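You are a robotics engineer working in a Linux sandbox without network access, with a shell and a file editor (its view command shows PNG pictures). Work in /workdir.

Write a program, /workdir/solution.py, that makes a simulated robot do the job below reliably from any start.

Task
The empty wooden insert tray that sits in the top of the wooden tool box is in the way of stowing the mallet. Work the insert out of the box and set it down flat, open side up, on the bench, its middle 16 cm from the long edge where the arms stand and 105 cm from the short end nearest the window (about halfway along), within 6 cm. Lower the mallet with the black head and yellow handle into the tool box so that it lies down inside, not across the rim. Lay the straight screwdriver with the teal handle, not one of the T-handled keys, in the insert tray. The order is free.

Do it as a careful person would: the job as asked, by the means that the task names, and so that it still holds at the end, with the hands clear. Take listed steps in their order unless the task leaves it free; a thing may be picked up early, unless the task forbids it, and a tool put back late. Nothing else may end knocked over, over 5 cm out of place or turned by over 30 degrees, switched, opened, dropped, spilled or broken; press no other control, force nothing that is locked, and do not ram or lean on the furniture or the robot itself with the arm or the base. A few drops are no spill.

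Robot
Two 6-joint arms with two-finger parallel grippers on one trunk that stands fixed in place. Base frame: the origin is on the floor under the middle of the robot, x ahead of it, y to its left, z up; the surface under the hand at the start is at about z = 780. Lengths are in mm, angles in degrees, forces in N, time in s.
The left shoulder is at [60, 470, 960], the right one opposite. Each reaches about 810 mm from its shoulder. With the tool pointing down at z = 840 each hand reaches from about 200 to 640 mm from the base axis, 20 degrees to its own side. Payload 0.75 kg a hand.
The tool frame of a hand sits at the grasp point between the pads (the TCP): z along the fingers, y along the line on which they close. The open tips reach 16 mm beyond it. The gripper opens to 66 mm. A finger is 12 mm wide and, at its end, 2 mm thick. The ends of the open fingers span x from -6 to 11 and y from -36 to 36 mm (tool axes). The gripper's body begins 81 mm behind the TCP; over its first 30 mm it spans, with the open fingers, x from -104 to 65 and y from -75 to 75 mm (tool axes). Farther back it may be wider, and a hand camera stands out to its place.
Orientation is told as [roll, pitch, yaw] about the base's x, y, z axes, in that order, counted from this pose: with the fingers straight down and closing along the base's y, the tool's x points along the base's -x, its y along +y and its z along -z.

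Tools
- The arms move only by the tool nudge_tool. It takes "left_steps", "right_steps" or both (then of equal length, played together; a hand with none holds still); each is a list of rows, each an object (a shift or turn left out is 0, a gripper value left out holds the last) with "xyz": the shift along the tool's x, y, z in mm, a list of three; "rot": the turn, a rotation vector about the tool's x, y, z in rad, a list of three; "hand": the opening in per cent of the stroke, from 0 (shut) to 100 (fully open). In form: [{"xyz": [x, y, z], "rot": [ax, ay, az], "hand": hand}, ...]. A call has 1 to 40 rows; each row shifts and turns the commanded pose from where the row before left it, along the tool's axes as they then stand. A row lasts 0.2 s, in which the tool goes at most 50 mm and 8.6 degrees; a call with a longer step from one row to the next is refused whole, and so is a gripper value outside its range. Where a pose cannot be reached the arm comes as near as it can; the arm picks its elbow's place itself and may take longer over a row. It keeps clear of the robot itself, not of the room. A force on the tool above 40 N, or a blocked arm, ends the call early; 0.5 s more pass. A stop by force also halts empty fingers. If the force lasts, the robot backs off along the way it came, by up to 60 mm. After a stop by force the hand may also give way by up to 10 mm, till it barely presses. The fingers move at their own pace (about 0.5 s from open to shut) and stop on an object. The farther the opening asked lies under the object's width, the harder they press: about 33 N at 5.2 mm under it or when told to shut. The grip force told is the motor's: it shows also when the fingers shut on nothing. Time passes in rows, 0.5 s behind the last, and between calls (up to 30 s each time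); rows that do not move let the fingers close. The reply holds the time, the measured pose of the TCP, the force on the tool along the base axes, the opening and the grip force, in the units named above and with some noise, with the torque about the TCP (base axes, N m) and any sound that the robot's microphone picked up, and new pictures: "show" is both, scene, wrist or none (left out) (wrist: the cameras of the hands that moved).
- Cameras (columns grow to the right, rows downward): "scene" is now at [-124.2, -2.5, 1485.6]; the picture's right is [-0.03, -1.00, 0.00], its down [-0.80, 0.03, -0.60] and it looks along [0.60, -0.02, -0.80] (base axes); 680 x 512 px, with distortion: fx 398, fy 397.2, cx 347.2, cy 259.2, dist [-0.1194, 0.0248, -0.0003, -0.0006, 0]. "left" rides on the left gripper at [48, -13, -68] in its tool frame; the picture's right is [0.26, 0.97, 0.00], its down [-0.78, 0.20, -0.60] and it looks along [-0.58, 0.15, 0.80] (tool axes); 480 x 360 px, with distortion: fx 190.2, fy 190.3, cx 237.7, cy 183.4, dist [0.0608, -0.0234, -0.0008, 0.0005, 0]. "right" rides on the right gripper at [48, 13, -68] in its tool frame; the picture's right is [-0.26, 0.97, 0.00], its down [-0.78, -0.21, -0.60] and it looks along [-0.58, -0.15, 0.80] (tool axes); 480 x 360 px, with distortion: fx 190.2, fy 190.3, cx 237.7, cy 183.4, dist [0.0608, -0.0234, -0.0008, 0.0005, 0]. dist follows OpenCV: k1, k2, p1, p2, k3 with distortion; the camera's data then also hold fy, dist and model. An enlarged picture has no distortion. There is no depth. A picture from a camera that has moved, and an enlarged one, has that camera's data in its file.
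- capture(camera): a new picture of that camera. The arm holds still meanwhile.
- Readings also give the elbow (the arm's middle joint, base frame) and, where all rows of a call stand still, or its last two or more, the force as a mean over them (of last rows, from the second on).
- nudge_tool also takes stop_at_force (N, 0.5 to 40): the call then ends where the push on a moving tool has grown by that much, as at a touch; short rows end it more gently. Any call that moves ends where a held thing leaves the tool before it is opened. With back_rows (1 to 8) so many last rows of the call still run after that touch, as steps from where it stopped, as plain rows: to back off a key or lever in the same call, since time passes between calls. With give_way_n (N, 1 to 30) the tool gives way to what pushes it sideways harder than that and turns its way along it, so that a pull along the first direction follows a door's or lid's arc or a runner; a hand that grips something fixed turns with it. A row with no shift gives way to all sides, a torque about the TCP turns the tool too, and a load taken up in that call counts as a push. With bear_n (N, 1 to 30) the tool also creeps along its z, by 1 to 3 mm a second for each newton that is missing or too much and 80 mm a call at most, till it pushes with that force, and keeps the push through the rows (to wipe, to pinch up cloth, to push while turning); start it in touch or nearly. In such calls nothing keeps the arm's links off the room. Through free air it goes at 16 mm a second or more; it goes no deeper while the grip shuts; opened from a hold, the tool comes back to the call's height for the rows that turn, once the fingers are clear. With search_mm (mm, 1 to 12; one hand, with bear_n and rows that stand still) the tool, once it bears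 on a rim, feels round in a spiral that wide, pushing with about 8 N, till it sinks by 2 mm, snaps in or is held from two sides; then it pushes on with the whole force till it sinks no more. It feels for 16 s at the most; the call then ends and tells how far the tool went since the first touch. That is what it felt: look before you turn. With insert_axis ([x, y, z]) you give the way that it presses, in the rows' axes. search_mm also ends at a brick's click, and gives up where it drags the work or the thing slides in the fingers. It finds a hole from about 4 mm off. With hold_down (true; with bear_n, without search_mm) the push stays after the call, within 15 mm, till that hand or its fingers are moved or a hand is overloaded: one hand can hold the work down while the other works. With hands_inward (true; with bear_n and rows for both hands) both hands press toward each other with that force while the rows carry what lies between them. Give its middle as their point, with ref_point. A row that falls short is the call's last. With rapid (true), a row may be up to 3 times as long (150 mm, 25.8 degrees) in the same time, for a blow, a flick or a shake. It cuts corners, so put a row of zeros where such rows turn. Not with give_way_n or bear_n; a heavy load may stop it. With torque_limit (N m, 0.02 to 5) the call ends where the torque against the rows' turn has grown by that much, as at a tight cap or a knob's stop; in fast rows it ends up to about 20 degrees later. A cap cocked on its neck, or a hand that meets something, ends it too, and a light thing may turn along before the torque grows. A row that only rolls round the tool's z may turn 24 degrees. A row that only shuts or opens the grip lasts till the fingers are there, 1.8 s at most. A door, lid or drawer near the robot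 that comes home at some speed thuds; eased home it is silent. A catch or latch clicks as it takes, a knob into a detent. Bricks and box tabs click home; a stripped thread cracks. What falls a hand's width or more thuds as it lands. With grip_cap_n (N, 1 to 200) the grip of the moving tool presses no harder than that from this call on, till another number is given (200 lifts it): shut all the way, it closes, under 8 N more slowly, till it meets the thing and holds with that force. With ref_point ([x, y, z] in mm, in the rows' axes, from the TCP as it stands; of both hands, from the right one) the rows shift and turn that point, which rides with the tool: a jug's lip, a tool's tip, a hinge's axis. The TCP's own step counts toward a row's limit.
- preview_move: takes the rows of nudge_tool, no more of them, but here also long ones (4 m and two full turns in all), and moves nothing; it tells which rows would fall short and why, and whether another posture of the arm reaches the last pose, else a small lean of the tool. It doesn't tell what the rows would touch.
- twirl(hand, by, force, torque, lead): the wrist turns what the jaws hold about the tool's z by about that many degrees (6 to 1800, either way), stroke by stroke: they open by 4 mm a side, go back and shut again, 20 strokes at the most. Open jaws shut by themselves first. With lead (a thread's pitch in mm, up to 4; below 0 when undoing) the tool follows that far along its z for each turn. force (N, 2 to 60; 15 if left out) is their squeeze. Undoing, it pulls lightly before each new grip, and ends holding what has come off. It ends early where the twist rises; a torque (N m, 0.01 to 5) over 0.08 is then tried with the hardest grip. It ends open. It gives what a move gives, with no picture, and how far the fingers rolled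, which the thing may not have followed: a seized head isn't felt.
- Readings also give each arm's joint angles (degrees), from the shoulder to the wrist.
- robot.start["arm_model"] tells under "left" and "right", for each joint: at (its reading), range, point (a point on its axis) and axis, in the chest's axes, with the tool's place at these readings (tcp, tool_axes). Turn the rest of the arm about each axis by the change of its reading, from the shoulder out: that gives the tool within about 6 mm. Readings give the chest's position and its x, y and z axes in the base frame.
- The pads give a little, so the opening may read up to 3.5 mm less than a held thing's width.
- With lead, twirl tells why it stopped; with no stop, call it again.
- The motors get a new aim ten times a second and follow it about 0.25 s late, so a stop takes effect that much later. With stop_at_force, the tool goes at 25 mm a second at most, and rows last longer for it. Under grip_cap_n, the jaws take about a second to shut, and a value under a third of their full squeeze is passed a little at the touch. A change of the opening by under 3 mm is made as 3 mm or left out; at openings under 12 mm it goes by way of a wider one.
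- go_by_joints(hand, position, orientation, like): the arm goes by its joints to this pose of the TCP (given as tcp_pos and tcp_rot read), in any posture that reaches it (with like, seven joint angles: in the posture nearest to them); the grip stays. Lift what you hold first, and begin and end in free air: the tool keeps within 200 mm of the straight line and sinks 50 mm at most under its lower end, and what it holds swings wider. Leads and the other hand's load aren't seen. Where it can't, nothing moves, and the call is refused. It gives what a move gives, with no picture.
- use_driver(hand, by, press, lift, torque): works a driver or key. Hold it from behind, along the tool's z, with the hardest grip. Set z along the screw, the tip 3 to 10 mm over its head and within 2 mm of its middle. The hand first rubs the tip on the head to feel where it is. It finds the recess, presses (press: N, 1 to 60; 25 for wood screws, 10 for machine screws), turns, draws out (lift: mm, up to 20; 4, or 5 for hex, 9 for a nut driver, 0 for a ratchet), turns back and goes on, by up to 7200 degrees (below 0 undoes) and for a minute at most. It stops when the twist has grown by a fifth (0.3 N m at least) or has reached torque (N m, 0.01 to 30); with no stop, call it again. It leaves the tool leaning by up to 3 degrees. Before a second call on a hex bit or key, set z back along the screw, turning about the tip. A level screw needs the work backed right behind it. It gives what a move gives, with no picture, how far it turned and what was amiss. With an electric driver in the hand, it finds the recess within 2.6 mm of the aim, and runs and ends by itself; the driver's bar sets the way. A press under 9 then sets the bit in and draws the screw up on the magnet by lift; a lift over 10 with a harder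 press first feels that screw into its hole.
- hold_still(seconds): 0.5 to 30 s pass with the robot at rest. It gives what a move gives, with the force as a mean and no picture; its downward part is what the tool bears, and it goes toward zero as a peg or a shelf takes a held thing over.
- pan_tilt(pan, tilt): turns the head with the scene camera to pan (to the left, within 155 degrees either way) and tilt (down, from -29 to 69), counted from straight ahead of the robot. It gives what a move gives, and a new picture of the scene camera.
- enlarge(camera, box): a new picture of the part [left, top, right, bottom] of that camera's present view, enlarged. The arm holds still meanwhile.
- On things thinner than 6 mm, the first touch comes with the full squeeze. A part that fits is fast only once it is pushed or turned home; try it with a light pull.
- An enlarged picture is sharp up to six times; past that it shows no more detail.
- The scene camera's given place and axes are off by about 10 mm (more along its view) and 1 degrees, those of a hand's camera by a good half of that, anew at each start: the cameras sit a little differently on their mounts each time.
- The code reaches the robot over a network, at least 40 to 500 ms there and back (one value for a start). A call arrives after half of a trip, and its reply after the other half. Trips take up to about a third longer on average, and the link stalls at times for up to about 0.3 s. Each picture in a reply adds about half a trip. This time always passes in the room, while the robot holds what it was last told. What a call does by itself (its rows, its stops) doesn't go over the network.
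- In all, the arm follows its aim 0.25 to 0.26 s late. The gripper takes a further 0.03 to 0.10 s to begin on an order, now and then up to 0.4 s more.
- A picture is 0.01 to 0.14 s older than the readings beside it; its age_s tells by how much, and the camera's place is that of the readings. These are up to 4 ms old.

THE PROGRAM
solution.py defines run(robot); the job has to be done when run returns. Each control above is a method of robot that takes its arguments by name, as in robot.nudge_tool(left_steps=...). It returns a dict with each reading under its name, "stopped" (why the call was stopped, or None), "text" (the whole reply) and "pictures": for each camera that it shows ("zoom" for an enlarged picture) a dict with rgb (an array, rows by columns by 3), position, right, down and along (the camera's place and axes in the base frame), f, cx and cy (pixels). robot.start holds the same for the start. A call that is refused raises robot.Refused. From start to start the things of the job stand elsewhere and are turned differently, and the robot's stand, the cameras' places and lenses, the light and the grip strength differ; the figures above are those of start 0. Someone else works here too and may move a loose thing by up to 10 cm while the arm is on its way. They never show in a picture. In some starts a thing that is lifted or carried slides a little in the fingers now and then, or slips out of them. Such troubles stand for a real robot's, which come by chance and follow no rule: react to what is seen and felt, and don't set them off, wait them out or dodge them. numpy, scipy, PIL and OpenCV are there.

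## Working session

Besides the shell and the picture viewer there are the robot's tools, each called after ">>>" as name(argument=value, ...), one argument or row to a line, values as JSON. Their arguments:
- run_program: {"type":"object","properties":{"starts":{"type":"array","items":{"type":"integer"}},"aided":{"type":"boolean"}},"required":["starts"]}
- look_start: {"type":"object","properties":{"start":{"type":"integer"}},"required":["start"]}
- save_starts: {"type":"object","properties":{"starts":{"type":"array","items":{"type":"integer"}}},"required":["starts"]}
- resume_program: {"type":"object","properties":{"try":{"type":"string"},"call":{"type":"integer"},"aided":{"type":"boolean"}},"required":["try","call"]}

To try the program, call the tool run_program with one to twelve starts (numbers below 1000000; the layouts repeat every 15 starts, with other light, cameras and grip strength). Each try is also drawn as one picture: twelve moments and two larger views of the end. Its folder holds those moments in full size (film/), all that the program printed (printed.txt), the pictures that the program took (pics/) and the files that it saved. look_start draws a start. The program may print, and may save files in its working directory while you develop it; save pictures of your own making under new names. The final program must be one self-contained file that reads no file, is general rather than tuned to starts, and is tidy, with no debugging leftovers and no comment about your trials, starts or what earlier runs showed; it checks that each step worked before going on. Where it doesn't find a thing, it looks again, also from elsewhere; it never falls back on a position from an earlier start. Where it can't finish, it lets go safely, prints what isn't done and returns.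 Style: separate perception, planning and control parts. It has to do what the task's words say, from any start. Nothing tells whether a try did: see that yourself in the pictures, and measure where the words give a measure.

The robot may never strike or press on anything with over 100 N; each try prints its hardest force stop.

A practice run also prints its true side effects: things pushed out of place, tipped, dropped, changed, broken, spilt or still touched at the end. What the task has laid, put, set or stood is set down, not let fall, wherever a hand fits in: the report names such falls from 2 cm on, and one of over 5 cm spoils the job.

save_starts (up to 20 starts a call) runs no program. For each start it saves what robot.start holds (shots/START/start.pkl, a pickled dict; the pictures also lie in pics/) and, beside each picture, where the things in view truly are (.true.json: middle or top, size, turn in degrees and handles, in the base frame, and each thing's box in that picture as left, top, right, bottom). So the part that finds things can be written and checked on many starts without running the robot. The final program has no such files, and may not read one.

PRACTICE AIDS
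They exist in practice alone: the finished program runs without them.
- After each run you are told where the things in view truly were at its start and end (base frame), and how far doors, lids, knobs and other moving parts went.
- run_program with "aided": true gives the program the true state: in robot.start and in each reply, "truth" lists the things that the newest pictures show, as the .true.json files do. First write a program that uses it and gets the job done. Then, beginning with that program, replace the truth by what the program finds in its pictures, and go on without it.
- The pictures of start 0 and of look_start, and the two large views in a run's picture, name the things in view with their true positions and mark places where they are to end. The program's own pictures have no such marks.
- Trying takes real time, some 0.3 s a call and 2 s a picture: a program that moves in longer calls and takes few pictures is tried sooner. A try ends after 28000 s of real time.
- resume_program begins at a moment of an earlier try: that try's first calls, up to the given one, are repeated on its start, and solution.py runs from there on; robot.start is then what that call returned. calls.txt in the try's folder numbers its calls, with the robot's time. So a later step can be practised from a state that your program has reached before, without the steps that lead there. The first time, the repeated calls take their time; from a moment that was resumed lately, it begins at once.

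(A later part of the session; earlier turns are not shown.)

>>> run_program(
  starts=[4005,4006,4007,4008,4009,4010,4011,4012,4013,4014,4015,4016],
)

```text
start 4005: the program ran to its end; ended at 289 s after 143 calls; force stops 0; side effects: none; picture: runs/050_start4005/film.png
truly, at the start (base frame, mm): tool tray middle [340.0, 69.0, 942.0], turned -90.0 degrees; stone workbench top [800.0, 340.0, 780.0], turned -90.0 degrees; rubber mallet middle [480.0, -365.0, 809.0], turned 20.0 degrees; wooden tool box middle [347.0, -20.0, 869.0], turned -90.0 degrees; teal screwdriver middle [492.0, 334.0, 789.0], turned 89.0 degrees; tool tray top [340.0, 69.0, 934.0], turned -90.0 degrees; adjustable spanner middle [259.0, -85.0, 798.0], turned -89.0 degrees; long T-handle hex key middle [324.0, 50.0, 795.0], turned -96.0 degrees; 13 mm spanner middle [394.0, 34.0, 794.0], turned -78.0 degrees; long red screwdriver middle [435.0, -78.0, 800.0], turned -91.0 degrees
truly, at the end (base frame, mm): tool tray middle [314.0, 320.0, 794.0], turned -89.0 degrees; stone workbench top [800.0, 340.0, 780.0], turned -90.0 degrees; rubber mallet middle [349.0, -12.0, 826.0], turned -95.0 degrees; wooden tool box middle [347.0, -20.0, 869.0], turned -90.0 degrees; teal screwdriver middle [314.0, 323.0, 795.0], turned 45.0 degrees; tool tray top [314.0, 320.0, 786.0], turned -89.0 degrees; clutch rotor middle [425.0, 725.0, 840.0], turned to -0.0 degrees (shut 0.0, open 360.0); primer bulb middle [395.0, 788.0, 873.0], slid to -0.0 (shut 0.0, open 6.0); stripped engine middle [451.0, 747.0, 844.0], turned -90.0 degrees; spark plug middle [508.0, -558.0, 791.0], turned -78.0 degrees; choke lever middle [437.0, 821.0, 893.0], turned to 0.0 degrees (shut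 0.0, open 60.0); short T-spanner middle [544.0, 560.0, 786.0], turned 18.0 degrees; spark plug middle [547.0, -568.0, 790.0], turned -107.0 degrees; steel parts tray middle [540.0, -590.0, 791.0], turned -86.0 degrees
truly, parts that move: clutch rotor turns from 0 (shut) to 360 (open) degrees: -0 at the start, -0 to -0 on the way, -0 at the end; primer bulb slides from 0 (shut) to 6 (open) mm: -0 at the start, -0 to -0 on the way, -0 at the end; choke lever turns from 0 (shut) to 60 (open) degrees: 0 at the start, 0 to 0 on the way, 0 at the end; clutch drum turns from 0 (shut) to 360 (open) degrees: 0 at the start, 0 to 0 on the way, 0 at the end
Trying again: the screwdriver has slipped out.
Done.

start 4006: the program ran to its end; ended at 261 s after 102 calls; force stops 0; side effects: tool tray was dropped, not set down; tool tray doesn't lie flat; picture: runs/050_start4006/film.png
truly, at the start (base frame, mm): tool tray middle [390.0, 69.0, 942.0], turned -90.0 degrees; stone workbench top [850.0, 340.0, 780.0], turned -90.0 degrees; rubber mallet middle [711.0, -275.0, 809.0], turned -140.0 degrees; wooden tool box middle [397.0, -20.0, 869.0], turned -90.0 degrees; teal screwdriver middle [588.0, 289.0, 789.0], turned 91.0 degrees; tool tray top [390.0, 69.0, 934.0], turned -90.0 degrees; adjustable spanner middle [309.0, -85.0, 798.0], turned -89.0 degrees; 13 mm spanner middle [444.0, 34.0, 794.0], turned -78.0 degrees; long red screwdriver middle [485.0, -78.0, 800.0], turned -91.0 degrees
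truly, at the end (base frame, mm): tool tray middle [390.0, 13.0, 868.0], turned -87.0 degrees; stone workbench top [850.0, 340.0, 780.0], turned -90.0 degrees; rubber mallet middle [711.0, -275.0, 809.0], turned -140.0 degrees; wooden tool box middle [397.0, -19.0, 869.0], turned -90.0 degrees; teal screwdriver middle [588.0, 289.0, 789.0], turned 91.0 degrees; tool tray top [394.0, 13.0, 861.0], turned -87.0 degrees; clutch rotor middle [475.0, 725.0, 840.0], turned to -0.0 degrees (shut 0.0, open 360.0); primer bulb middle [445.0, 788.0, 873.0], slid to -0.0 (shut 0.0, open 6.0); stripped engine middle [501.0, 747.0, 844.0], turned -90.0 degrees; choke lever middle [487.0, 821.0, 893.0], turned to 0.0 degrees (shut 0.0, open 60.0); spark plug middle [558.0, -558.0, 791.0], turned -78.0 degrees
truly, parts that move: clutch rotor turns from 0 (shut) to 360 (open) degrees: -0 at the start, -0 to -0 on the way, -0 at the end; primer bulb slides from 0 (shut) to 6 (open) mm: -0 at the start, -0 to -0 on the way, -0 at the end; choke lever turns from 0 (shut) to 60 (open) degrees: 0 at the start, 0 to 0 on the way, 0 at the end; clutch drum turns from 0 (shut) to 360 (open) degrees: 0 at the start, 0 to 0 on the way, 0 at the end; clutch rotor turns from 0 (shut) to 360 (open) degrees: -0 at the start, -0 to -0 on the way, -0 at the end; clutch rotor turns from 0 (shut) to 360 (open) degrees: 0 at the start, 0 to 0 on the way, 0 at the end
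Trying again: the tray has slipped out.
Not done: the insert tray is not in its place on the bench; the mallet does not lie in the tool box; the screwdriver does not lie in the tray.

start 4007: the program ran to its end; ended at 302 s after 147 calls; force stops 0; side effects: none; picture: runs/050_start4007/film.png
truly, at the start (base frame, mm): tool tray middle [390.0, 119.0, 942.0], turned -90.0 degrees; stone workbench top [850.0, 390.0, 780.0], turned -90.0 degrees; rubber mallet middle [598.0, -301.0, 809.0], turned -2.0 degrees; wooden tool box middle [397.0, 30.0, 869.0], turned -90.0 degrees; teal screwdriver middle [647.0, 315.0, 789.0], turned 168.0 degrees; tool tray top [390.0, 119.0, 934.0], turned -90.0 degrees; adjustable spanner middle [309.0, -35.0, 798.0], turned -89.0 degrees; long T-handle hex key middle [374.0, 100.0, 795.0], turned -96.0 degrees; 13 mm spanner middle [444.0, 84.0, 794.0], turned -78.0 degrees; long red screwdriver middle [485.0, -28.0, 800.0], turned -91.0 degrees
truly, at the end (base frame, mm): tool tray middle [399.0, 380.0, 794.0], turned -90.0 degrees; stone workbench top [850.0, 390.0, 780.0], turned -90.0 degrees; rubber mallet middle [393.0, 30.0, 826.0], turned -88.0 degrees; wooden tool box middle [397.0, 30.0, 869.0], turned -90.0 degrees; teal screwdriver middle [401.0, 380.0, 795.0], turned -149.0 degrees; tool tray top [399.0, 380.0, 786.0], turned -90.0 degrees; clutch rotor middle [475.0, 775.0, 840.0], turned to -0.0 degrees (shut 0.0, open 360.0); primer bulb middle [445.0, 837.0, 873.0], slid to -0.0 (shut 0.0, open 6.0); spark plug middle [558.0, -509.0, 791.0], turned -78.0 degrees
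truly, parts that move: clutch rotor turns from 0 (shut) to 360 (open) degrees: -0 at the start, -0 to -0 on the way, -0 at the end; primer bulb slides from 0 (shut) to 6 (open) mm: -0 at the start, -0 to -0 on the way, -0 at the end; clutch drum turns from 0 (shut) to 360 (open) degrees: 0 at the start, 0 to 0 on the way, 0 at the end; clutch rotor turns from 0 (shut) to 360 (open) degrees: -0 at the start, -0 to -0 on the way, -0 at the end; clutch rotor turns from 0 (shut) to 360 (open) degrees: 0 at the start, 0 to 0 on the way, 0 at the end
Done.

start 4008: the program ran to its end; ended at 454 s after 197 calls; force stops 0; side effects: none; picture: runs/050_start4008/film.png
truly, at the start (base frame, mm): tool tray middle [340.0, 69.0, 942.0], turned -90.0 degrees; stone workbench top [800.0, 340.0, 780.0], turned -90.0 degrees; rubber mallet middle [561.0, -301.0, 809.0], turned -177.0 degrees; wooden tool box middle [347.0, -20.0, 869.0], turned -90.0 degrees; teal screwdriver middle [621.0, 245.0, 789.0], turned -6.0 degrees; tool tray top [340.0, 69.0, 934.0], turned -90.0 degrees; adjustable spanner middle [259.0, -85.0, 798.0], turned -89.0 degrees; long T-handle hex key middle [324.0, 50.0, 795.0], turned -96.0 degrees; 13 mm spanner middle [394.0, 34.0, 794.0], turned -78.0 degrees; long red screwdriver middle [435.0, -78.0, 800.0], turned -91.0 degrees
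truly, at the end (base frame, mm): tool tray middle [350.0, 338.0, 794.0], turned -90.0 degrees; stone workbench top [800.0, 340.0, 780.0], turned -90.0 degrees; rubber mallet middle [331.0, -20.0, 830.0], turned -96.0 degrees; wooden tool box middle [347.0, -20.0, 869.0], turned -90.0 degrees; teal screwdriver middle [621.0, 245.0, 789.0], turned -6.0 degrees; tool tray top [350.0, 338.0, 786.0], turned -90.0 degrees; clutch rotor middle [425.0, 725.0, 840.0], turned to -0.0 degrees (shut 0.0, open 360.0); primer bulb middle [395.0, 788.0, 873.0], slid to -0.0 (shut 0.0, open 6.0); stripped engine middle [451.0, 747.0, 844.0], turned -90.0 degrees; spark plug middle [508.0, -558.0, 791.0], turned -78.0 degrees; choke lever middle [437.0, 821.0, 893.0], turned to 0.0 degrees (shut 0.0, open 60.0); spark plug middle [547.0, -568.0, 790.0], turned -107.0 degrees; steel parts tray middle [540.0, -590.0, 791.0], turned -86.0 degrees; short T-spanner middle [544.0, 560.0, 786.0], turned 18.0 degrees
truly, parts that move: clutch rotor turns from 0 (shut) to 360 (open) degrees: -0 at the start, -0 to -0 on the way, -0 at the end; primer bulb slides from 0 (shut) to 6 (open) mm: -0 at the start, -0 to -0 on the way, -0 at the end; choke lever turns from 0 (shut) to 60 (open) degrees: 0 at the start, 0 to 0 on the way, 0 at the end; clutch drum turns from 0 (shut) to 360 (open) degrees: 0 at the start, 0 to 0 on the way, 0 at the end; clutch rotor turns from 0 (shut) to 360 (open) degrees: -0 at the start, -0 to -0 on the way, -0 at the end; clutch rotor turns from 0 (shut) to 360 (open) degrees: 0 at the start, 0 to 0 on the way, 0 at the end
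Trying again: the screwdriver is not where it was.
Trying again: the screwdriver is not where it was.
Trying again: the screwdriver is not where it was.
Trying again: the screwdriver is not where it was.
Trying again: the screwdriver is not where it was.
Trying again: the screwdriver is not where it was.
Not done: the screwdriver does not lie in the tray.

start 4009: the program ran to its end; ended at 323 s after 146 calls; force stops 0; side effects: none; picture: runs/050_start4009/film.png
truly, at the start (base frame, mm): tool tray middle [440.0, 119.0, 942.0], turned -90.0 degrees; stone workbench top [900.0, 390.0, 780.0], turned -90.0 degrees; rubber mallet middle [675.0, -311.0, 809.0], turned 168.0 degrees; wooden tool box middle [447.0, 30.0, 869.0], turned -90.0 degrees; teal screwdriver middle [652.0, 361.0, 789.0], turned 90.0 degrees; tool tray top [440.0, 119.0, 934.0], turned -90.0 degrees; 13 mm spanner middle [494.0, 84.0, 794.0], turned -78.0 degrees; adjustable spanner middle [359.0, -35.0, 798.0], turned -89.0 degrees; long red screwdriver middle [535.0, -28.0, 800.0], turned -91.0 degrees
truly, at the end (base frame, mm): tool tray middle [445.0, 378.0, 794.0], turned -90.0 degrees; stone workbench top [900.0, 390.0, 780.0], turned -90.0 degrees; rubber mallet middle [442.0, 28.0, 826.0], turned -87.0 degrees; wooden tool box middle [447.0, 30.0, 869.0], turned -90.0 degrees; teal screwdriver middle [450.0, 374.0, 795.0], turned 44.0 degrees; tool tray top [445.0, 378.0, 786.0], turned -90.0 degrees
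truly, parts that move: clutch drum turns from 0 (shut) to 360 (open) degrees: 0 at the start, 0 to 0 on the way, 0 at the end; clutch rotor turns from 0 (shut) to 360 (open) degrees: 0 at the start, 0 to 0 on the way, -0 at the end; clutch rotor turns from 0 (shut) to 360 (open) degrees: -0 at the start, -0 to -0 on the way, -0 at the end; primer bulb slides from 0 (shut) to 6 (open) mm: -0 at the start, -0 to -0 on the way, -0 at the end; clutch rotor turns from 0 (shut) to 360 (open) degrees: 0 at the start, 0 to 0 on the way, 0 at the end
Done.

start 4010: the program ran to its end; ended at 534 s after 215 calls; force stops 0; side effects: none; picture: runs/050_start4010/film.png
truly, at the start (base frame, mm): tool tray middle [333.0, 65.0, 942.0], turned -90.0 degrees; stone workbench top [800.0, 340.0, 780.0], turned -90.0 degrees; rubber mallet middle [575.0, -387.0, 809.0], turned -12.0 degrees; wooden tool box middle [340.0, -24.0, 869.0], turned -90.0 degrees; teal screwdriver middle [529.0, 300.0, 789.0], turned -115.0 degrees; tool tray top [333.0, 65.0, 934.0], turned -90.0 degrees; adjustable spanner middle [252.0, -89.0, 798.0], turned -89.0 degrees; long T-handle hex key middle [317.0, 46.0, 795.0], turned -96.0 degrees; 13 mm spanner middle [387.0, 30.0, 794.0], turned -78.0 degrees; long red screwdriver middle [428.0, -82.0, 800.0], turned -91.0 degrees
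truly, at the end (base frame, mm): tool tray middle [350.0, 328.0, 794.0], turned -90.0 degrees; stone workbench top [800.0, 340.0, 780.0], turned -90.0 degrees; rubber mallet middle [333.0, -27.0, 826.0], turned -87.0 degrees; wooden tool box middle [340.0, -23.0, 869.0], turned -90.0 degrees; teal screwdriver middle [349.0, 328.0, 795.0], turned -134.0 degrees; tool tray top [350.0, 328.0, 786.0], turned -90.0 degrees; clutch rotor middle [425.0, 725.0, 840.0], turned to -0.0 degrees (shut 0.0, open 360.0); primer bulb middle [395.0, 787.0, 873.0], slid to -0.0 (shut 0.0, open 6.0); stripped engine middle [451.0, 747.0, 844.0], turned -90.0 degrees; choke lever middle [437.0, 821.0, 893.0], turned to 0.0 degrees (shut 0.0, open 60.0); spark plug middle [508.0, -559.0, 791.0], turned -78.0 degrees; short T-spanner middle [544.0, 560.0, 786.0], turned 18.0 degrees; spark plug middle [547.0, -568.0, 790.0], turned -107.0 degrees; steel parts tray middle [540.0, -590.0, 791.0], turned -86.0 degrees
truly, parts that move: clutch rotor turns from 0 (shut) to 360 (open) degrees: -0 at the start, -0 to -0 on the way, -0 at the end; primer bulb slides from 0 (shut) to 6 (open) mm: -0 at the start, -0 to -0 on the way, -0 at the end; choke lever turns from 0 (shut) to 60 (open) degrees: 0 at the start, 0 to 0 on the way, 0 at the end; clutch drum turns from 0 (shut) to 360 (open) degrees: 0 at the start, 0 to 0 on the way, 0 at the end; clutch rotor turns from 0 (shut) to 360 (open) degrees: -0 at the start, -0 to -0 on the way, -0 at the end; clutch rotor turns from 0 (shut) to 360 (open) degrees: 0 at the start, 0 to 0 on the way, 0 at the end
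Trying again: the tray has slipped out.
Trying again: the tray has slipped out.
Trying again: the tray has slipped out.
Done.

start 4011: the program ran to its end; ended at 302 s after 147 calls; force stops 0; side effects: none; picture: runs/050_start4011/film.png
truly, at the start (base frame, mm): tool tray middle [390.0, 69.0, 942.0], turned -90.0 degrees; stone workbench top [850.0, 340.0, 780.0], turned -90.0 degrees; rubber mallet middle [516.0, -342.0, 809.0], turned 15.0 degrees; wooden tool box middle [397.0, -20.0, 869.0], turned -90.0 degrees; teal screwdriver middle [618.0, 233.0, 789.0], turned -147.0 degrees; tool tray top [390.0, 69.0, 934.0], turned -90.0 degrees; adjustable spanner middle [309.0, -85.0, 798.0], turned -89.0 degrees; long T-handle hex key middle [374.0, 50.0, 795.0], turned -96.0 degrees; 13 mm spanner middle [444.0, 34.0, 794.0], turned -78.0 degrees; long red screwdriver middle [485.0, -78.0, 800.0], turned -91.0 degrees
truly, at the end (base frame, mm): tool tray middle [400.0, 331.0, 794.0], turned -90.0 degrees; stone workbench top [850.0, 340.0, 780.0], turned -90.0 degrees; rubber mallet middle [387.0, -16.0, 826.0], turned -90.0 degrees; wooden tool box middle [397.0, -20.0, 869.0], turned -90.0 degrees; teal screwdriver middle [400.0, 322.0, 795.0], turned 149.0 degrees; tool tray top [400.0, 331.0, 786.0], turned -90.0 degrees; clutch rotor middle [475.0, 725.0, 840.0], turned to -0.0 degrees (shut 0.0, open 360.0); primer bulb middle [445.0, 787.0, 873.0], slid to -0.0 (shut 0.0, open 6.0); stripped engine middle [501.0, 747.0, 844.0], turned -90.0 degrees; choke lever middle [487.0, 821.0, 893.0], turned to 0.0 degrees (shut 0.0, open 60.0)
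truly, parts that move: primer bulb slides from 0 (shut) to 6 (open) mm: -0 at the start, -0 to -0 on the way, -0 at the end; clutch rotor turns from 0 (shut) to 360 (open) degrees: -0 at the start, -0 to -0 on the way, -0 at the end; choke lever turns from 0 (shut) to 60 (open) degrees: 0 at the start, 0 to 0 on the way, 0 at the end; clutch drum turns from 0 (shut) to 360 (open) degrees: 0 at the start, 0 to 0 on the way, 0 at the end; clutch rotor turns from 0 (shut) to 360 (open) degrees: -0 at the start, -0 to -0 on the way, -0 at the end; clutch rotor turns from 0 (shut) to 360 (open) degrees: 0 at the start, 0 to 0 on the way, 0 at the end
Trying again: the mallet has moved.
Done.

start 4012: the program ran to its end; ended at 301 s after 129 calls; force stops 0; side effects: none; picture: runs/050_start4012/film.png
truly, at the start (base frame, mm): tool tray middle [440.0, 69.0, 942.0], turned -90.0 degrees; stone workbench top [900.0, 340.0, 780.0], turned -90.0 degrees; rubber mallet middle [570.0, -310.0, 809.0], turned -177.0 degrees; wooden tool box middle [447.0, -20.0, 869.0], turned -90.0 degrees; teal screwdriver middle [636.0, 349.0, 789.0], turned 68.0 degrees; tool tray top [440.0, 69.0, 934.0], turned -90.0 degrees; adjustable spanner middle [359.0, -85.0, 798.0], turned -89.0 degrees; 13 mm spanner middle [494.0, 34.0, 794.0], turned -78.0 degrees; long red screwdriver middle [535.0, -78.0, 800.0], turned -91.0 degrees
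truly, at the end (base frame, mm): tool tray middle [444.0, 334.0, 794.0], turned 0.0 degrees; stone workbench top [900.0, 340.0, 780.0], turned -90.0 degrees; rubber mallet middle [446.0, -19.0, 826.0], turned -91.0 degrees; wooden tool box middle [447.0, -20.0, 869.0], turned -90.0 degrees; teal screwdriver middle [450.0, 328.0, 795.0], turned 118.0 degrees; tool tray top [444.0, 334.0, 786.0], turned 0.0 degrees; primer bulb middle [495.0, 788.0, 873.0], slid to -0.0 (shut 0.0, open 6.0); clutch rotor middle [525.0, 725.0, 840.0], turned to -0.0 degrees (shut 0.0, open 360.0)
truly, parts that move: primer bulb slides from 0 (shut) to 6 (open) mm: -0 at the start, -0 to -0 on the way, -0 at the end; clutch rotor turns from 0 (shut) to 360 (open) degrees: -0 at the start, -0 to -0 on the way, -0 at the end; clutch drum turns from 0 (shut) to 360 (open) degrees: 0 at the start, 0 to 0 on the way, 0 at the end
Done.

start 4013: the program ran to its end; ended at 457 s after 189 calls; force stops 0; side effects: none; picture: runs/050_start4013/film.png
truly, at the start (base frame, mm): tool tray middle [390.0, 119.0, 942.0], turned -90.0 degrees; stone workbench top [850.0, 390.0, 780.0], turned -90.0 degrees; rubber mallet middle [706.0, -123.0, 809.0], turned -173.0 degrees; wooden tool box middle [397.0, 30.0, 869.0], turned -90.0 degrees; teal screwdriver middle [575.0, 345.0, 789.0], turned -95.0 degrees; tool tray top [390.0, 119.0, 934.0], turned -90.0 degrees; 13 mm spanner middle [444.0, 84.0, 794.0], turned -78.0 degrees
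truly, at the end (base frame, mm): tool tray middle [391.0, 378.0, 794.0], turned -89.0 degrees; stone workbench top [850.0, 390.0, 780.0], turned -90.0 degrees; rubber mallet middle [393.0, 27.0, 826.0], turned -90.0 degrees; wooden tool box middle [397.0, 30.0, 869.0], turned -90.0 degrees; teal screwdriver middle [391.0, 379.0, 795.0], turned -134.0 degrees; tool tray top [391.0, 378.0, 786.0], turned -89.0 degrees; clutch rotor middle [475.0, 775.0, 840.0], turned to -0.0 degrees (shut 0.0, open 360.0); spark plug middle [558.0, -508.0, 791.0], turned -78.0 degrees; primer bulb middle [445.0, 838.0, 873.0], slid to -0.0 (shut 0.0, open 6.0); stripped engine middle [501.0, 797.0, 844.0], turned -90.0 degrees
truly, parts that move: primer bulb slides from 0 (shut) to 6 (open) mm: -0 at the start, -0 to -0 on the way, -0 at the end; clutch rotor turns from 0 (shut) to 360 (open) degrees: -0 at the start, -0 to -0 on the way, -0 at the end; clutch drum turns from 0 (shut) to 360 (open) degrees: 0 at the start, 0 to 0 on the way, 0 at the end; choke lever turns from 0 (shut) to 60 (open) degrees: 0 at the start, 0 to 0 on the way, 0 at the end
Trying again: the fingers missed the tray.
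Trying again: the tray has slipped out.
Done.

start 4014: the program ran to its end; ended at 295 s after 149 calls; force stops 0; side effects: none; picture: runs/050_start4014/film.png
truly, at the start (base frame, mm): tool tray middle [390.0, 69.0, 942.0], turned -90.0 degrees; stone workbench top [850.0, 340.0, 780.0], turned -90.0 degrees; rubber mallet middle [618.0, -320.0, 809.0], turned -170.0 degrees; wooden tool box middle [397.0, -20.0, 869.0], turned -90.0 degrees; teal screwdriver middle [681.0, 241.0, 789.0], turned -148.0 degrees; tool tray top [390.0, 69.0, 934.0], turned -90.0 degrees; adjustable spanner middle [309.0, -85.0, 798.0], turned -89.0 degrees; 13 mm spanner middle [444.0, 34.0, 794.0], turned -78.0 degrees; long red screwdriver middle [485.0, -78.0, 800.0], turned -91.0 degrees
truly, at the end (base frame, mm): tool tray middle [375.0, 333.0, 794.0], turned -88.0 degrees; stone workbench top [850.0, 340.0, 780.0], turned -90.0 degrees; rubber mallet middle [386.0, -20.0, 829.0], turned -90.0 degrees; wooden tool box middle [397.0, -20.0, 869.0], turned -90.0 degrees; teal screwdriver middle [381.0, 337.0, 795.0], turned -134.0 degrees; tool tray top [375.0, 333.0, 786.0], turned -88.0 degrees; clutch rotor middle [475.0, 725.0, 840.0], turned to -0.0 degrees (shut 0.0, open 360.0); primer bulb middle [445.0, 788.0, 873.0], slid to -0.0 (shut 0.0, open 6.0); stripped engine middle [501.0, 747.0, 844.0], turned -90.0 degrees; choke lever middle [487.0, 821.0, 893.0], turned to 0.0 degrees (shut 0.0, open 60.0); spark plug middle [558.0, -558.0, 791.0], turned -78.0 degrees
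truly, parts that move: clutch rotor turns from 0 (shut) to 360 (open) degrees: -0 at the start, -0 to -0 on the way, -0 at the end; primer bulb slides from 0 (shut) to 6 (open) mm: -0 at the start, -0 to -0 on the way, -0 at the end; choke lever turns from 0 (shut) to 60 (open) degrees: 0 at the start, 0 to 0 on the way, 0 at the end; clutch drum turns from 0 (shut) to 360 (open) degrees: 0 at the start, 0 to 0 on the way, 0 at the end
Trying again: the mallet has moved.
Done.

start 4015: the program ran to its end; ended at 343 s after 171 calls; force stops 1, the hardest at 40 N; side effects: none; picture: runs/050_start4015/film.png
truly, at the start (base frame, mm): tool tray middle [390.0, 69.0, 942.0], turned -90.0 degrees; stone workbench top [850.0, 340.0, 780.0], turned -90.0 degrees; rubber mallet middle [582.0, -331.0, 809.0], turned 162.0 degrees; wooden tool box middle [397.0, -20.0, 869.0], turned -90.0 degrees; teal screwdriver middle [680.0, 226.0, 789.0], turned -175.0 degrees; tool tray top [390.0, 69.0, 934.0], turned -90.0 degrees; adjustable spanner middle [309.0, -85.0, 798.0], turned -89.0 degrees; long T-handle hex key middle [374.0, 50.0, 795.0], turned -96.0 degrees; 13 mm spanner middle [444.0, 34.0, 794.0], turned -78.0 degrees; long red screwdriver middle [485.0, -78.0, 800.0], turned -91.0 degrees
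truly, at the end (base frame, mm): tool tray middle [397.0, 332.0, 794.0], turned -90.0 degrees; stone workbench top [850.0, 340.0, 780.0], turned -90.0 degrees; rubber mallet middle [388.0, -21.0, 826.0], turned -87.0 degrees; wooden tool box middle [397.0, -20.0, 869.0], turned -90.0 degrees; teal screwdriver middle [388.0, 329.0, 795.0], turned -165.0 degrees; tool tray top [397.0, 332.0, 786.0], turned -90.0 degrees; primer bulb middle [445.0, 787.0, 873.0], slid to -0.0 (shut 0.0, open 6.0); clutch rotor middle [475.0, 725.0, 840.0], turned to -0.0 degrees (shut 0.0, open 360.0); stripped engine middle [501.0, 747.0, 844.0], turned -90.0 degrees; choke lever middle [487.0, 821.0, 893.0], turned to 0.0 degrees (shut 0.0, open 60.0); spark plug middle [558.0, -559.0, 791.0], turned -78.0 degrees
truly, parts that move: clutch rotor turns from 0 (shut) to 360 (open) degrees: -0 at the start, -0 to -0 on the way, -0 at the end; primer bulb slides from 0 (shut) to 6 (open) mm: -0 at the start, -0 to -0 on the way, -0 at the end; choke lever turns from 0 (shut) to 60 (open) degrees: 0 at the start, 0 to 0 on the way, 0 at the end; clutch drum turns from 0 (shut) to 360 (open) degrees: 0 at the start, 0 to 0 on the way, 0 at the end
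Trying again: the screwdriver has moved.
Done.

start 4016: the program ran to its end; ended at 366 s after 157 calls; force stops 0; side effects: none; picture: runs/050_start4016/film.png
truly, at the start (base frame, mm): tool tray middle [440.0, 119.0, 942.0], turned -90.0 degrees; stone workbench top [900.0, 390.0, 780.0], turned -90.0 degrees; rubber mallet middle [607.0, -351.0, 809.0], turned -176.0 degrees; wooden tool box middle [447.0, 30.0, 869.0], turned -90.0 degrees; teal screwdriver middle [657.0, 307.0, 789.0], turned 106.0 degrees; tool tray top [440.0, 119.0, 934.0], turned -90.0 degrees; adjustable spanner middle [359.0, -35.0, 798.0], turned -89.0 degrees; long T-handle hex key middle [424.0, 100.0, 795.0], turned -96.0 degrees; 13 mm spanner middle [494.0, 84.0, 794.0], turned -78.0 degrees; long red screwdriver middle [535.0, -28.0, 800.0], turned -91.0 degrees
truly, at the end (base frame, mm): tool tray middle [453.0, 384.0, 794.0], turned -90.0 degrees; stone workbench top [900.0, 390.0, 780.0], turned -90.0 degrees; rubber mallet middle [446.0, 32.0, 826.0], turned -91.0 degrees; wooden tool box middle [447.0, 30.0, 869.0], turned -90.0 degrees; teal screwdriver middle [454.0, 385.0, 795.0], turned 46.0 degrees; tool tray top [453.0, 384.0, 786.0], turned -90.0 degrees
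truly, parts that move: clutch drum turns from 0 (shut) to 360 (open) degrees: 0 at the start, 0 to 0 on the way, 0 at the end; clutch rotor turns from 0 (shut) to 360 (open) degrees: 0 at the start, 0 to 0 on the way, -0 at the end; clutch rotor turns from 0 (shut) to 360 (open) degrees: -0 at the start, -0 to -0 on the way, -0 at the end; primer bulb slides from 0 (shut) to 6 (open) mm: -0 at the start, -0 to -0 on the way, -0 at the end; choke lever turns from 0 (shut) to 60 (open) degrees: 0 at the start, 0 to 0 on the way, 0 at the end; clutch rotor turns from 0 (shut) to 360 (open) degrees: 0 at the start, 0 to 0 on the way, 0 at the end
Done.
```

View /workdir/runs/050_start4008/film.png

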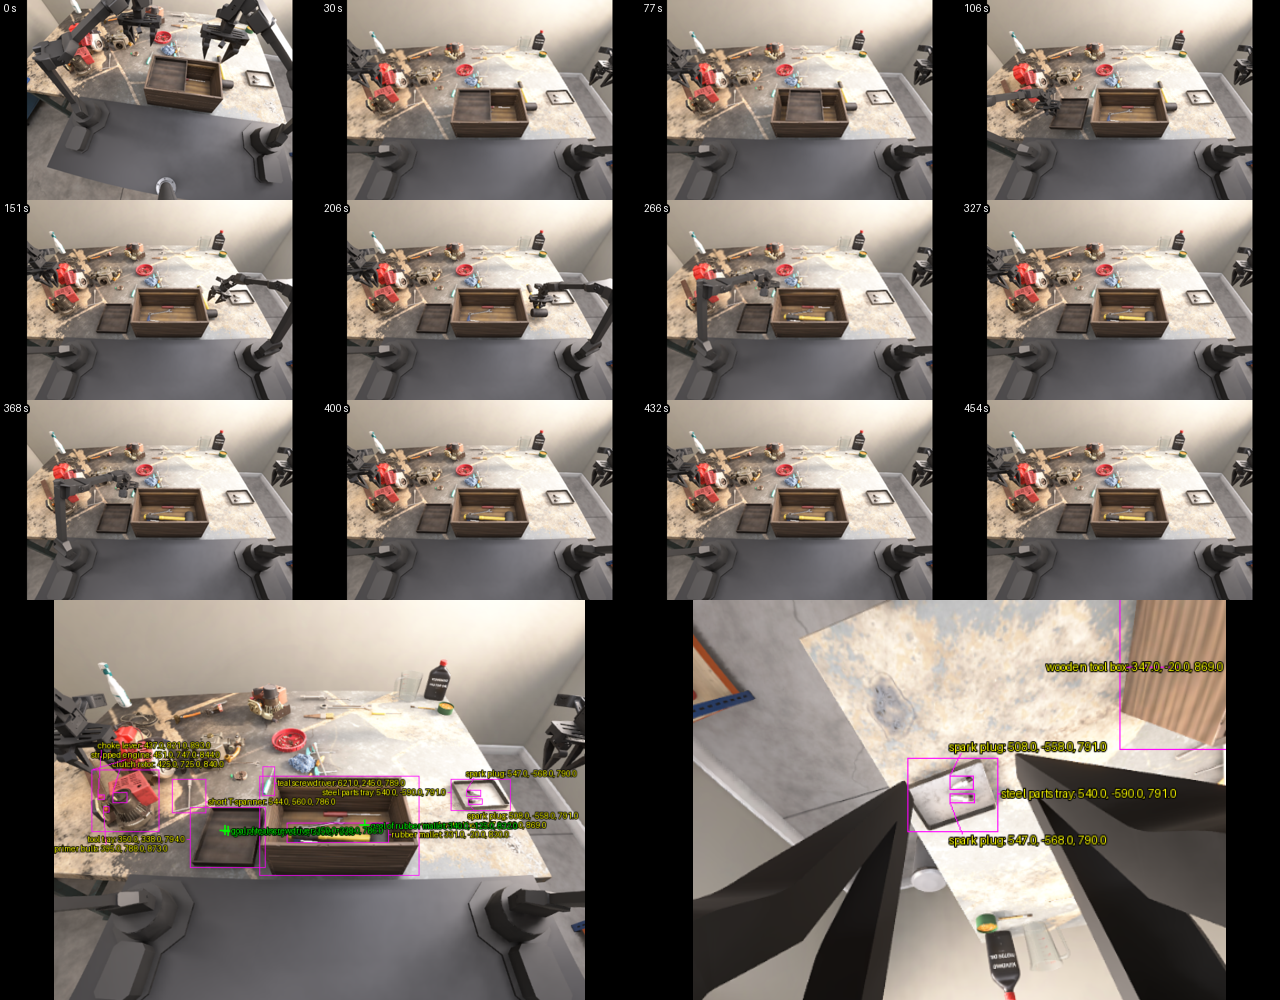

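```bash
cd /workdir && cat src/34_tools.py && ls runs/050_start4008 runs/050_start4008/pics | head -150 | tr '\n' ' '; sed -n 95,150p runs/050_start4008/calls.txt | cut -c1-150
```

```text
# ----------------------------------------------------------------------------
# Perception: the mallet and the screwdriver
# ----------------------------------------------------------------------------

YELLOW, DARK, TEAL = range(3)
TOOL_AREA = ((STAND_FRONT, 920.0), (-760.0, 760.0))


class Silhouette:
    """Spots along the outline of a thing made of painted rods, where its paint should stand out from what is beside it.

    Each rod is (start, end, radius, paint, the ends that stand free).
    """

    def __init__(self, rods):
        rows = []
        for start, end, radius, paint, free_ends in rods:
            start, end = np.array(start, float), np.array(end, float)
            axis, count = unit(end - start), max(1, round(np.linalg.norm(end - start) / 12))
            for share, side, gap in itertools.product((np.arange(count) + 0.5) / count, (-1, 1), (0.25, 0.7)):
                rows.append((*(start + share * (end - start)), *axis, side * radius, 0, side, 0, gap * radius, paint))
            for (way, point), side, gap in itertools.product(((-1, start), (1, end)), (-0.4, 0.4), (0.3, 0.7, 1.3)):
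                bulge = way * radius * (way in free_ends)
                rows.append((*point, *axis, side * radius, bulge, 0, way, gap * min(radius, 12), paint))
        rows = np.array(rows)
        self.centres, self.axes, self.paint = rows[:, :3], rows[:, 3:6], rows[:, 11].astype(int)
        self.side, self.bulge, self.out_side, self.out_along, self.gap = rows[:, 6:11].T[..., None]

    def contrasts(self, view, sight, positions, turns):
        """For each pose and spot, how well the paint stands out (-1 to 1), and whether the spot is in sight."""
        turns = (view.pose.R.T @ turns).transpose(0, 2, 1)
        centres, axes = self.centres @ turns + view.pose.local(positions)[:, None], self.axes @ turns
        rays = unit(centres)
        across = np.cross(axes, rays)
        sine = np.linalg.norm(across, axis=-1, keepdims=True) + 1e-6
        across /= sine
        slant = np.minimum(np.sqrt(np.maximum(1 - sine ** 2, 0)) / sine, 1.5)
        edge = centres + self.side * across + self.bulge * slant * axes
        gap = np.maximum(self.gap, 1.5 * centres[..., 2:] / view.focal[0])
        outward = (self.out_side * across + self.out_along * axes) * gap
        values, seen = [], True
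        for q in (edge - outward, edge + outward):
            uv = view.pixels(q)
            seen = seen & view.within(sight, q, uv)
            values.append(view.sample(view.paints, uv)[:, np.arange(len(self.paint)), self.paint])
        step = values[0] - values[1]
        return step / (0.8 + np.abs(step)), seen

    def scores(self, sights, positions, turns):
        """From 0 to 1, how well the thing shows at each pose in some (view, sight) pairs."""
        total, count = 0.0, 0.25 * len(self.paint)
        for view, sight in sights:
            contrast, seen = self.contrasts(view, sight, positions, turns)
            total, count = total + (contrast * seen).sum(axis=1), count + seen.sum(axis=1)
        return total / count

    def fit(self, sights, frame, offset, sigma, penalty=lambda positions, turns: 0.0, rounds=6, count=160):
        """Shifts and turns the frame along its own axes, by about sigma, till the thing at that offset shows best."""
        def worth(steps):
            turns = frame.R @ Rotation.from_rotvec(np.radians((steps * sigma)[:, 3:])).as_matrix()
            positions, turns = frame.apply((steps * sigma)[:, :3]) + turns @ offset.p, turns @ offset.R
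            return self.scores(sights, positions, turns) - penalty(positions, turns)

        rng = np.random.default_rng(0)
        sigma = np.array(sigma, float)
        mean, spread = np.zeros(6), np.diag((sigma > 0) * 1.0)
        for _ in range(rounds):
            steps = mean + rng.normal(size=(count, 6)) @ spread.T * (sigma > 0)
            steps[0] = mean
            best = steps[np.argsort(0.003 * (steps ** 2).sum(axis=1) - worth(steps))[:count // 8]]
            mean, spread = best.mean(axis=0), 1.2 * np.linalg.cholesky(np.cov(best.T) + 1e-3 * np.eye(6))
        return frame @ Pose.small(mean * sigma) @ offset, float(worth(mean[None])[0])


def along_x(part, paint, free_ends=()):
    return (part[0], 0, 0), (part[1], 0, 0), part[2], paint, free_ends


class ToolFinder:
    """Finds a tool that lies level: roughly by the paint of its handle, then exactly by its outline."""

    CLEAR_PAINT = 0.28

    def __init__(self, rods, parts, lying, lookalikes):
        self.whole, self.handle, self.lying = Silhouette(rods), Silhouette(rods[:1]), lying
        self.shape, self.lookalikes = Turnery(parts), lookalikes
        start, end, self.radius, self.paint, _ = rods[0]
        self.span = start[0], end[0]
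        self.middle = Pose((np.mean(self.span), 0, 0))

    def seeds(self, view, sight, z, count=30):
        """Points on a level, a handle's width apart, that are richest in the handle's paint."""
        xs, ys = np.meshgrid(np.arange(*TOOL_AREA[0], 3.0), np.arange(*TOOL_AREA[1], 3.0))
        points = np.dstack([xs, ys, np.full_like(xs, z)])
        q = view.pose.local(points)
        uv = view.pixels(q)
        paint = np.tanh(0.4 * view.sample(view.paints, uv)[..., self.paint]) * view.within(sight, q, uv)
        rich = cv2.GaussianBlur(paint, (0, 0), self.radius / 6) - cv2.GaussianBlur(paint, (0, 0), self.radius / 1.2)
        seeds = []
        while len(seeds) < count and rich.max() > 0.06:
            row, column = np.unravel_index(rich.argmax(), rich.shape)
            seeds.append(points[row, column])
            cv2.circle(rich, (int(column), int(row)), 11, 0.0, -1)
        return np.reshape(seeds, (-1, 3))

    def handles(self, sights, floor):
        """For each point that may lie on the handle: how well that shows, the point and the way in which the handle runs."""
        level, yaws = self.lying(0, 0, 0, floor), np.arange(0, 180, 6.0)
        spins = np.array([turn(UP, yaw) @ level.R for yaw in yaws])
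        for seed in np.concatenate([self.seeds(*pair, (level @ self.middle).p[2]) for pair in sights]):
            scores = self.handle.scores(sights, seed - spins @ self.middle.p, spins)
            yield scores.max(), seed, yaws[scores.argmax()]

    def guesses(self, sights, floor):
        """Rough poses, the likeliest first."""
        options = []
        for _, seed, yaw in self.handles(sights, floor):
            poses = [self.lying(*(seed - direction(way) * along)[:2], way, floor)
                     for way in (yaw, yaw + 180) for along in np.arange(*self.span, 8.0)]
            scores = self.whole.scores(sights, np.array([p.p for p in poses]), np.array([p.R for p in poses]))
            options.append((scores.max(), poses[scores.argmax()]))
        return [pose for score, pose in sorted(options, key=lambda option: -option[0]) if score > 0.1]

    def refit(self, sights, pose, floor, spread=6.0):
        pose = self.lying(*pose.p[:2], pose.yaw, floor)
        frame = Pose.flat(*(pose @ self.middle).p, pose.yaw)
        return self.whole.fit(sights, frame, frame.inverse() @ pose, (1.5 * spread, spread, 0, 0, 0, 0.7 * spread))

    def search(self, sights, floor):
        """Different (pose, score) pairs, the best first, enough to hold the tool besides its lookalikes."""
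        found = []
        for guess in self.guesses(sights, floor):
            is_new = all((guess @ self.middle).gap(pose @ self.middle)[0] > 30 for pose, _ in found)
            if is_new and len(found) <= self.lookalikes:
                found.append(self.refit(sights, guess, floor))
        return sorted(found, key=lambda fit: -fit[1])

    def confirm(self, sights, others, guess, sigma, pivot):
        """Fits the outline in the view that shows most of it; returns the pose, and how well outline and paint show."""
        view, sight = max(sights, key=lambda pair: len(self.shape.shown(pair[0], guess, others)))
        pose, edges = fit_shape([view], self.shape, others, guess, sigma, pivot, 200)
        paint = self.whole.scores([(view, sight)], pose.p[None], pose.R[None])[0]
        return pose, (edges or 0.0) * float(np.clip(paint / self.CLEAR_PAINT, 0, 1))


MALLET_FINDER = ToolFinder([along_x(SHAFT, YELLOW), along_x(GRIP, DARK), along_x(CAP, YELLOW, (1,)),
                            ((0, -HEAD_HALF, 0), (0, HEAD_HALF, 0), HEAD_RADIUS, DARK, (-1, 1))], MALLET_PARTS, lying_mallet, 2)
DRIVER_FINDER = ToolFinder([along_x(HANDLE, TEAL, (-1, 1))], DRIVER_PARTS, lying_driver, 6)
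FINDERS = {"mallet": MALLET_FINDER, "screwdriver": DRIVER_FINDER}


def unrest(blocks, positions, turns):
    """For poses of the mallet, how far its head and its handle are from both resting on some blocks."""
    centres = MALLET_BALLS[:, :3] @ turns.transpose(0, 2, 1) + positions[:, None]
    gaps = np.min([block.distance(centres) for block in blocks], axis=0) - MALLET_BALLS[:, 3]
    return np.abs(gaps[:, :3].min(axis=1)) + np.abs(gaps[:, 3:].min(axis=1))


def fallen_mallet_guesses(view, sight, blocks, count=12000):
    """Poses of a mallet that rests on the blocks in any way, the likeliest first.

    Its handle is swung in the plane in which the view shows it.
    """
    finder, sights, rng, fits = MALLET_FINDER, [(view, sight)], np.random.default_rng(0), []
    handles = [handle for rise in (0, 80, 160) for handle in finder.handles(sights, BENCH_Z + rise)]
    for _, seed, yaw in sorted(handles, key=lambda handle: -handle[0])[:8]:
        ray, along = unit(seed - view.pose.p), direction(yaw)
        normal = unit(np.cross(ray, along))
        swings = Rotation.from_euler("ZX", rng.uniform(-np.pi, np.pi, (count, 2))).as_matrix()
        turns = np.column_stack([along, np.cross(normal, along), normal]) @ swings
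        positions = seed + ray / ray[2] * rng.uniform(-50, 50, (count, 1)) - turns[..., 0] * rng.uniform(*SHAFT[:2], (count, 1))
        resting = np.argsort(unrest(blocks, positions, turns))[:count // 12]
        best = resting[finder.whole.scores(sights, positions[resting], turns[resting]).argmax()]
        fits.append(finder.whole.fit(sights, Pose(positions[best], turns[best]) @ finder.middle, finder.middle.inverse(),
                                     (12, 12, 12, 20, 6, 6), lambda *poses: 0.004 * unrest(blocks, *poses), 10))
    return [pose for pose, score in sorted(fits, key=lambda fit: -fit[1]) if score > 0.1]


def find_fallen_mallet(sights, others, likely):
    """The best of some likely poses and of all in which the mallet may rest aslant, or None."""
    blocks, fits = others + GROUND, []
    for guess in likely + fallen_mallet_guesses(*sights[0], blocks)[:5]:
        pose, edges = MALLET_FINDER.confirm(sights, others, guess, (5, 5, 5, 6, 3, 3), guess @ MALLET_FINDER.middle)
        at = pose.p[None], pose.R[None]
        score = edges + MALLET_FINDER.whole.scores(sights, *at)[0] - 0.004 * unrest(blocks, *at)[0] + 0.08 * (guess in likely)
        if len(MALLET_FINDER.shape.shown(sights[0][0], pose, others)) > 20:
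            fits.append((pose @ Pose(R=turn([1, 0, 0], 180 * (not -45 < mallet_roll(pose) < 135))), score))
    return best_fit(fits, 0.92)


def blade_scores(view, sight, positions, turns):
    """From 0 to 1, how clearly a thin rod shows on each stretch of the blade and not past its tip; -1 where it is hidden."""
    line = np.outer(np.r_[np.linspace(BLADE[0] + 3, BLADE[1] - 10, 36), BLADE[1] + np.linspace(10, 28, 9)], (1, 0, 0))
    q = view.pose.local(line @ turns.transpose(0, 2, 1) + positions[:, None])
    aside = unit(np.cross(q[:, -1:] - q[:, :1], q)) * np.maximum(BLADE[2] + 1.5, 2.0 * q[..., 2:] / view.focal[0])
    left, middle, right = (view.sample(view.shade, view.pixels(q + side * aside)).mean(axis=-1).reshape(-1, 5, 9)
                           for side in (-1, 0, 1))
    one, other = np.median(middle - left, axis=2), np.median(middle - right, axis=2)
    ridge = np.minimum(np.abs(one), np.abs(other)) * (one * other > 0)
    seen = view.within(sight, q, view.pixels(q)).reshape(-1, 5, 9).all(axis=2)
    weakest = np.maximum(np.where(seen, ridge, 1.0)[:, :4].min(axis=1) - (ridge * seen)[:, 4], 0)
    return np.where(seen[:, :4].sum(axis=1) >= 3, weakest / (weakest + 0.05), -1.0)


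def with_blade(sights, handle):
    """The pose near a handle's at which handle and blade together show best, and the blade's score there."""
    poses = [handle @ Pose.flat(0, aside, 0, swing) for aside in np.arange(-4, 4.1, 1.0) for swing in np.arange(-20, 20.1, 0.8)]
    positions, turns = np.array([pose.p for pose in poses]), np.array([pose.R for pose in poses])
    blades = np.max([blade_scores(*pair, positions, turns) for pair in sights], axis=0)
    best = np.argmax(DRIVER_FINDER.whole.scores(sights, positions, turns) + 0.5 * np.maximum(blades, 0))
    return poses[best], float(blades[best])


def weigh_screwdriver(sights, others, handle, known):
    """The screwdriver's pose if a handle is its own, and how much speaks for that; known is its former pose, or None."""
    paint, ways = DRIVER_FINDER.whole.scores(sights, handle.p[None], handle.R[None])[0], []
    for way in (0, 180):
        guess, blade = with_blade(sights, handle @ Pose.flat(0, 0, 0, way))
        pose, edges = DRIVER_FINDER.confirm(sights, others, guess, (5, 3, 0, 0, 0, 2.5), guess @ Pose((30, 0, 0)))
        distance, angle = guess.gap(known) if known else (np.inf, np.inf)
        alike, hidden = distance < 130 and angle < 45, blade < 0
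        rank = (edges or 0.6) + 0.5 * (0.25 if hidden else blade) + 0.15 * alike
        evidence = paint + 0.7 * max(blade - 0.55, 0) + 0.14 * (distance + angle < 35 and (hidden or blade > 0.25))
        ways.append((rank, hidden and not alike, pose if edges else guess, evidence))
    _, _, pose, evidence = max(ways, key=lambda way: way[0])
    return pose, None if all(way[1] for way in ways) else evidence


runs/050_start4008: calls.txt film film.png pics printed.txt solution.py  runs/050_start4008/pics: 000_left.json 000_left.png 000_right.json 000_right.png 000_scene.json 000_scene.png 003_left.json 003_left.png 006_left.json 006_left.png 010_right.json 010_right.png 012_right.json 012_right.png 013_scene.json 013_scene.png 014_scene.json 014_scene.png 015_scene.json 015_scene.png 016_zoom.json 016_zoom.png 017_zoom.json 017_zoom.png 018_zoom.json 018_zoom.png 023_right.json 023_right.png 023_scene.json 023_scene.png 042_scene.json 042_scene.png 043_zoom.json 043_zoom.png 044_zoom.json 044_zoom.png 048_left.json 048_left.png 048_scene.json 048_scene.png 062_left.json 062_left.png 062_scene.json 062_scene.png 065_left.json 065_left.png 065_scene.json 065_scene.png 072_left.json 072_left.png 072_scene.json 072_scene.png 074_scene.json 074_scene.png 075_zoom.json 075_zoom.png 076_zoom.json 076_zoom.png 080_right.json 080_right.png 080_scene.json 080_scene.png 082_right.json 082_right.png 082_scene.json 082_scene.png 098_scene.json 098_scene.png 099_zoom.json 099_zoom.png 100_zoom.json 100_zoom.png 104_right.json 104_right.png 104_scene.json 104_scene.png 106_right.json 106_right.png 106_scene.json 106_scene.png 116_right.json 116_right.png 116_scene.json 116_scene.png 117_zoom.json 117_zoom.png 119_right.json 119_right.png 119_scene.json 119_scene.png 120_zoom.json 120_zoom.png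 137_right.json 137_right.png 137_scene.json 137_scene.png 139_scene.json 139_scene.png 140_zoom.json 140_zoom.png 141_zoom.json 141_zoom.png 142_zoom.json 142_zoom.png 143_zoom.json 143_zoom.png 147_left.json 147_left.png 147_scene.json 147_scene.png 149_scene.json 149_scene.png 150_zoom.json 150_zoom.png 151_zoom.json 151_zoom.png 152_zoom.json 152_zoom.png 153_zoom.json 153_zoom.png 157_left.json 157_left.png 157_scene.json 157_scene.png 159_scene.json 159_scene.png 160_zoom.json 160_zoom.png 161_zoom.json 161_zoom.png 162_zoom.json 162_zoom.png 163_zoom.json 163_zoom.png 167_left.json 167_left.png 167_scene.json 167_scene.png 169_scene.json 169_scene.png 170_zoom.json 95 201.9 s nudge_tool
96 203.4 s nudge_tool
97 204.9 s nudge_tool
98 205.8 s nudge_tool
99 206.4 s enlarge
100 213.7 s nudge_tool
101 214.7 s nudge_tool
102 215.2 s enlarge
103 217.8 s nudge_tool
104 218.9 s nudge_tool
105 225.4 s nudge_tool
106 226.3 s nudge_tool
107 227.8 s nudge_tool
108 230.1 s nudge_tool
109 231.4 s nudge_tool
110 232.5 s nudge_tool
111 234.1 s nudge_tool
112 235.5 s nudge_tool
113 236.6 s nudge_tool
114 237.7 s nudge_tool
115 239.0 s nudge_tool
116 241.9 s nudge_tool
117 242.8 s nudge_tool
118 247.4 s nudge_tool
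119 248.6 s pan_tilt
120 249.8 s enlarge
121 251.4 s enlarge
122 252.9 s enlarge
123 254.6 s enlarge
124 259.2 s nudge_tool
125 265.8 s nudge_tool
126 266.6 s nudge_tool
127 273.9 s nudge_tool
128 275.1 s pan_tilt
129 276.3 s enlarge
130 277.8 s enlarge
131 279.0 s enlarge
132 280.6 s enlarge
133 284.1 s nudge_tool
134 290.9 s nudge_tool
135 291.8 s nudge_tool
136 299.4 s nudge_tool
137 300.6 s pan_tilt
138 301.8 s enlarge
139 303.5 s enlarge
140 304.9 s enlarge
141 306.7 s enlarge
142 310.6 s nudge_tool
143 317.2 s nudge_tool
144 318.1 s nudge_tool
145 325.6 s nudge_tool
146 326.9 s pan_tilt
147 328.1 s enlarge
148 329.6 s enlarge
149 331.0 s enlarge
150 332.5 s enlarge
```

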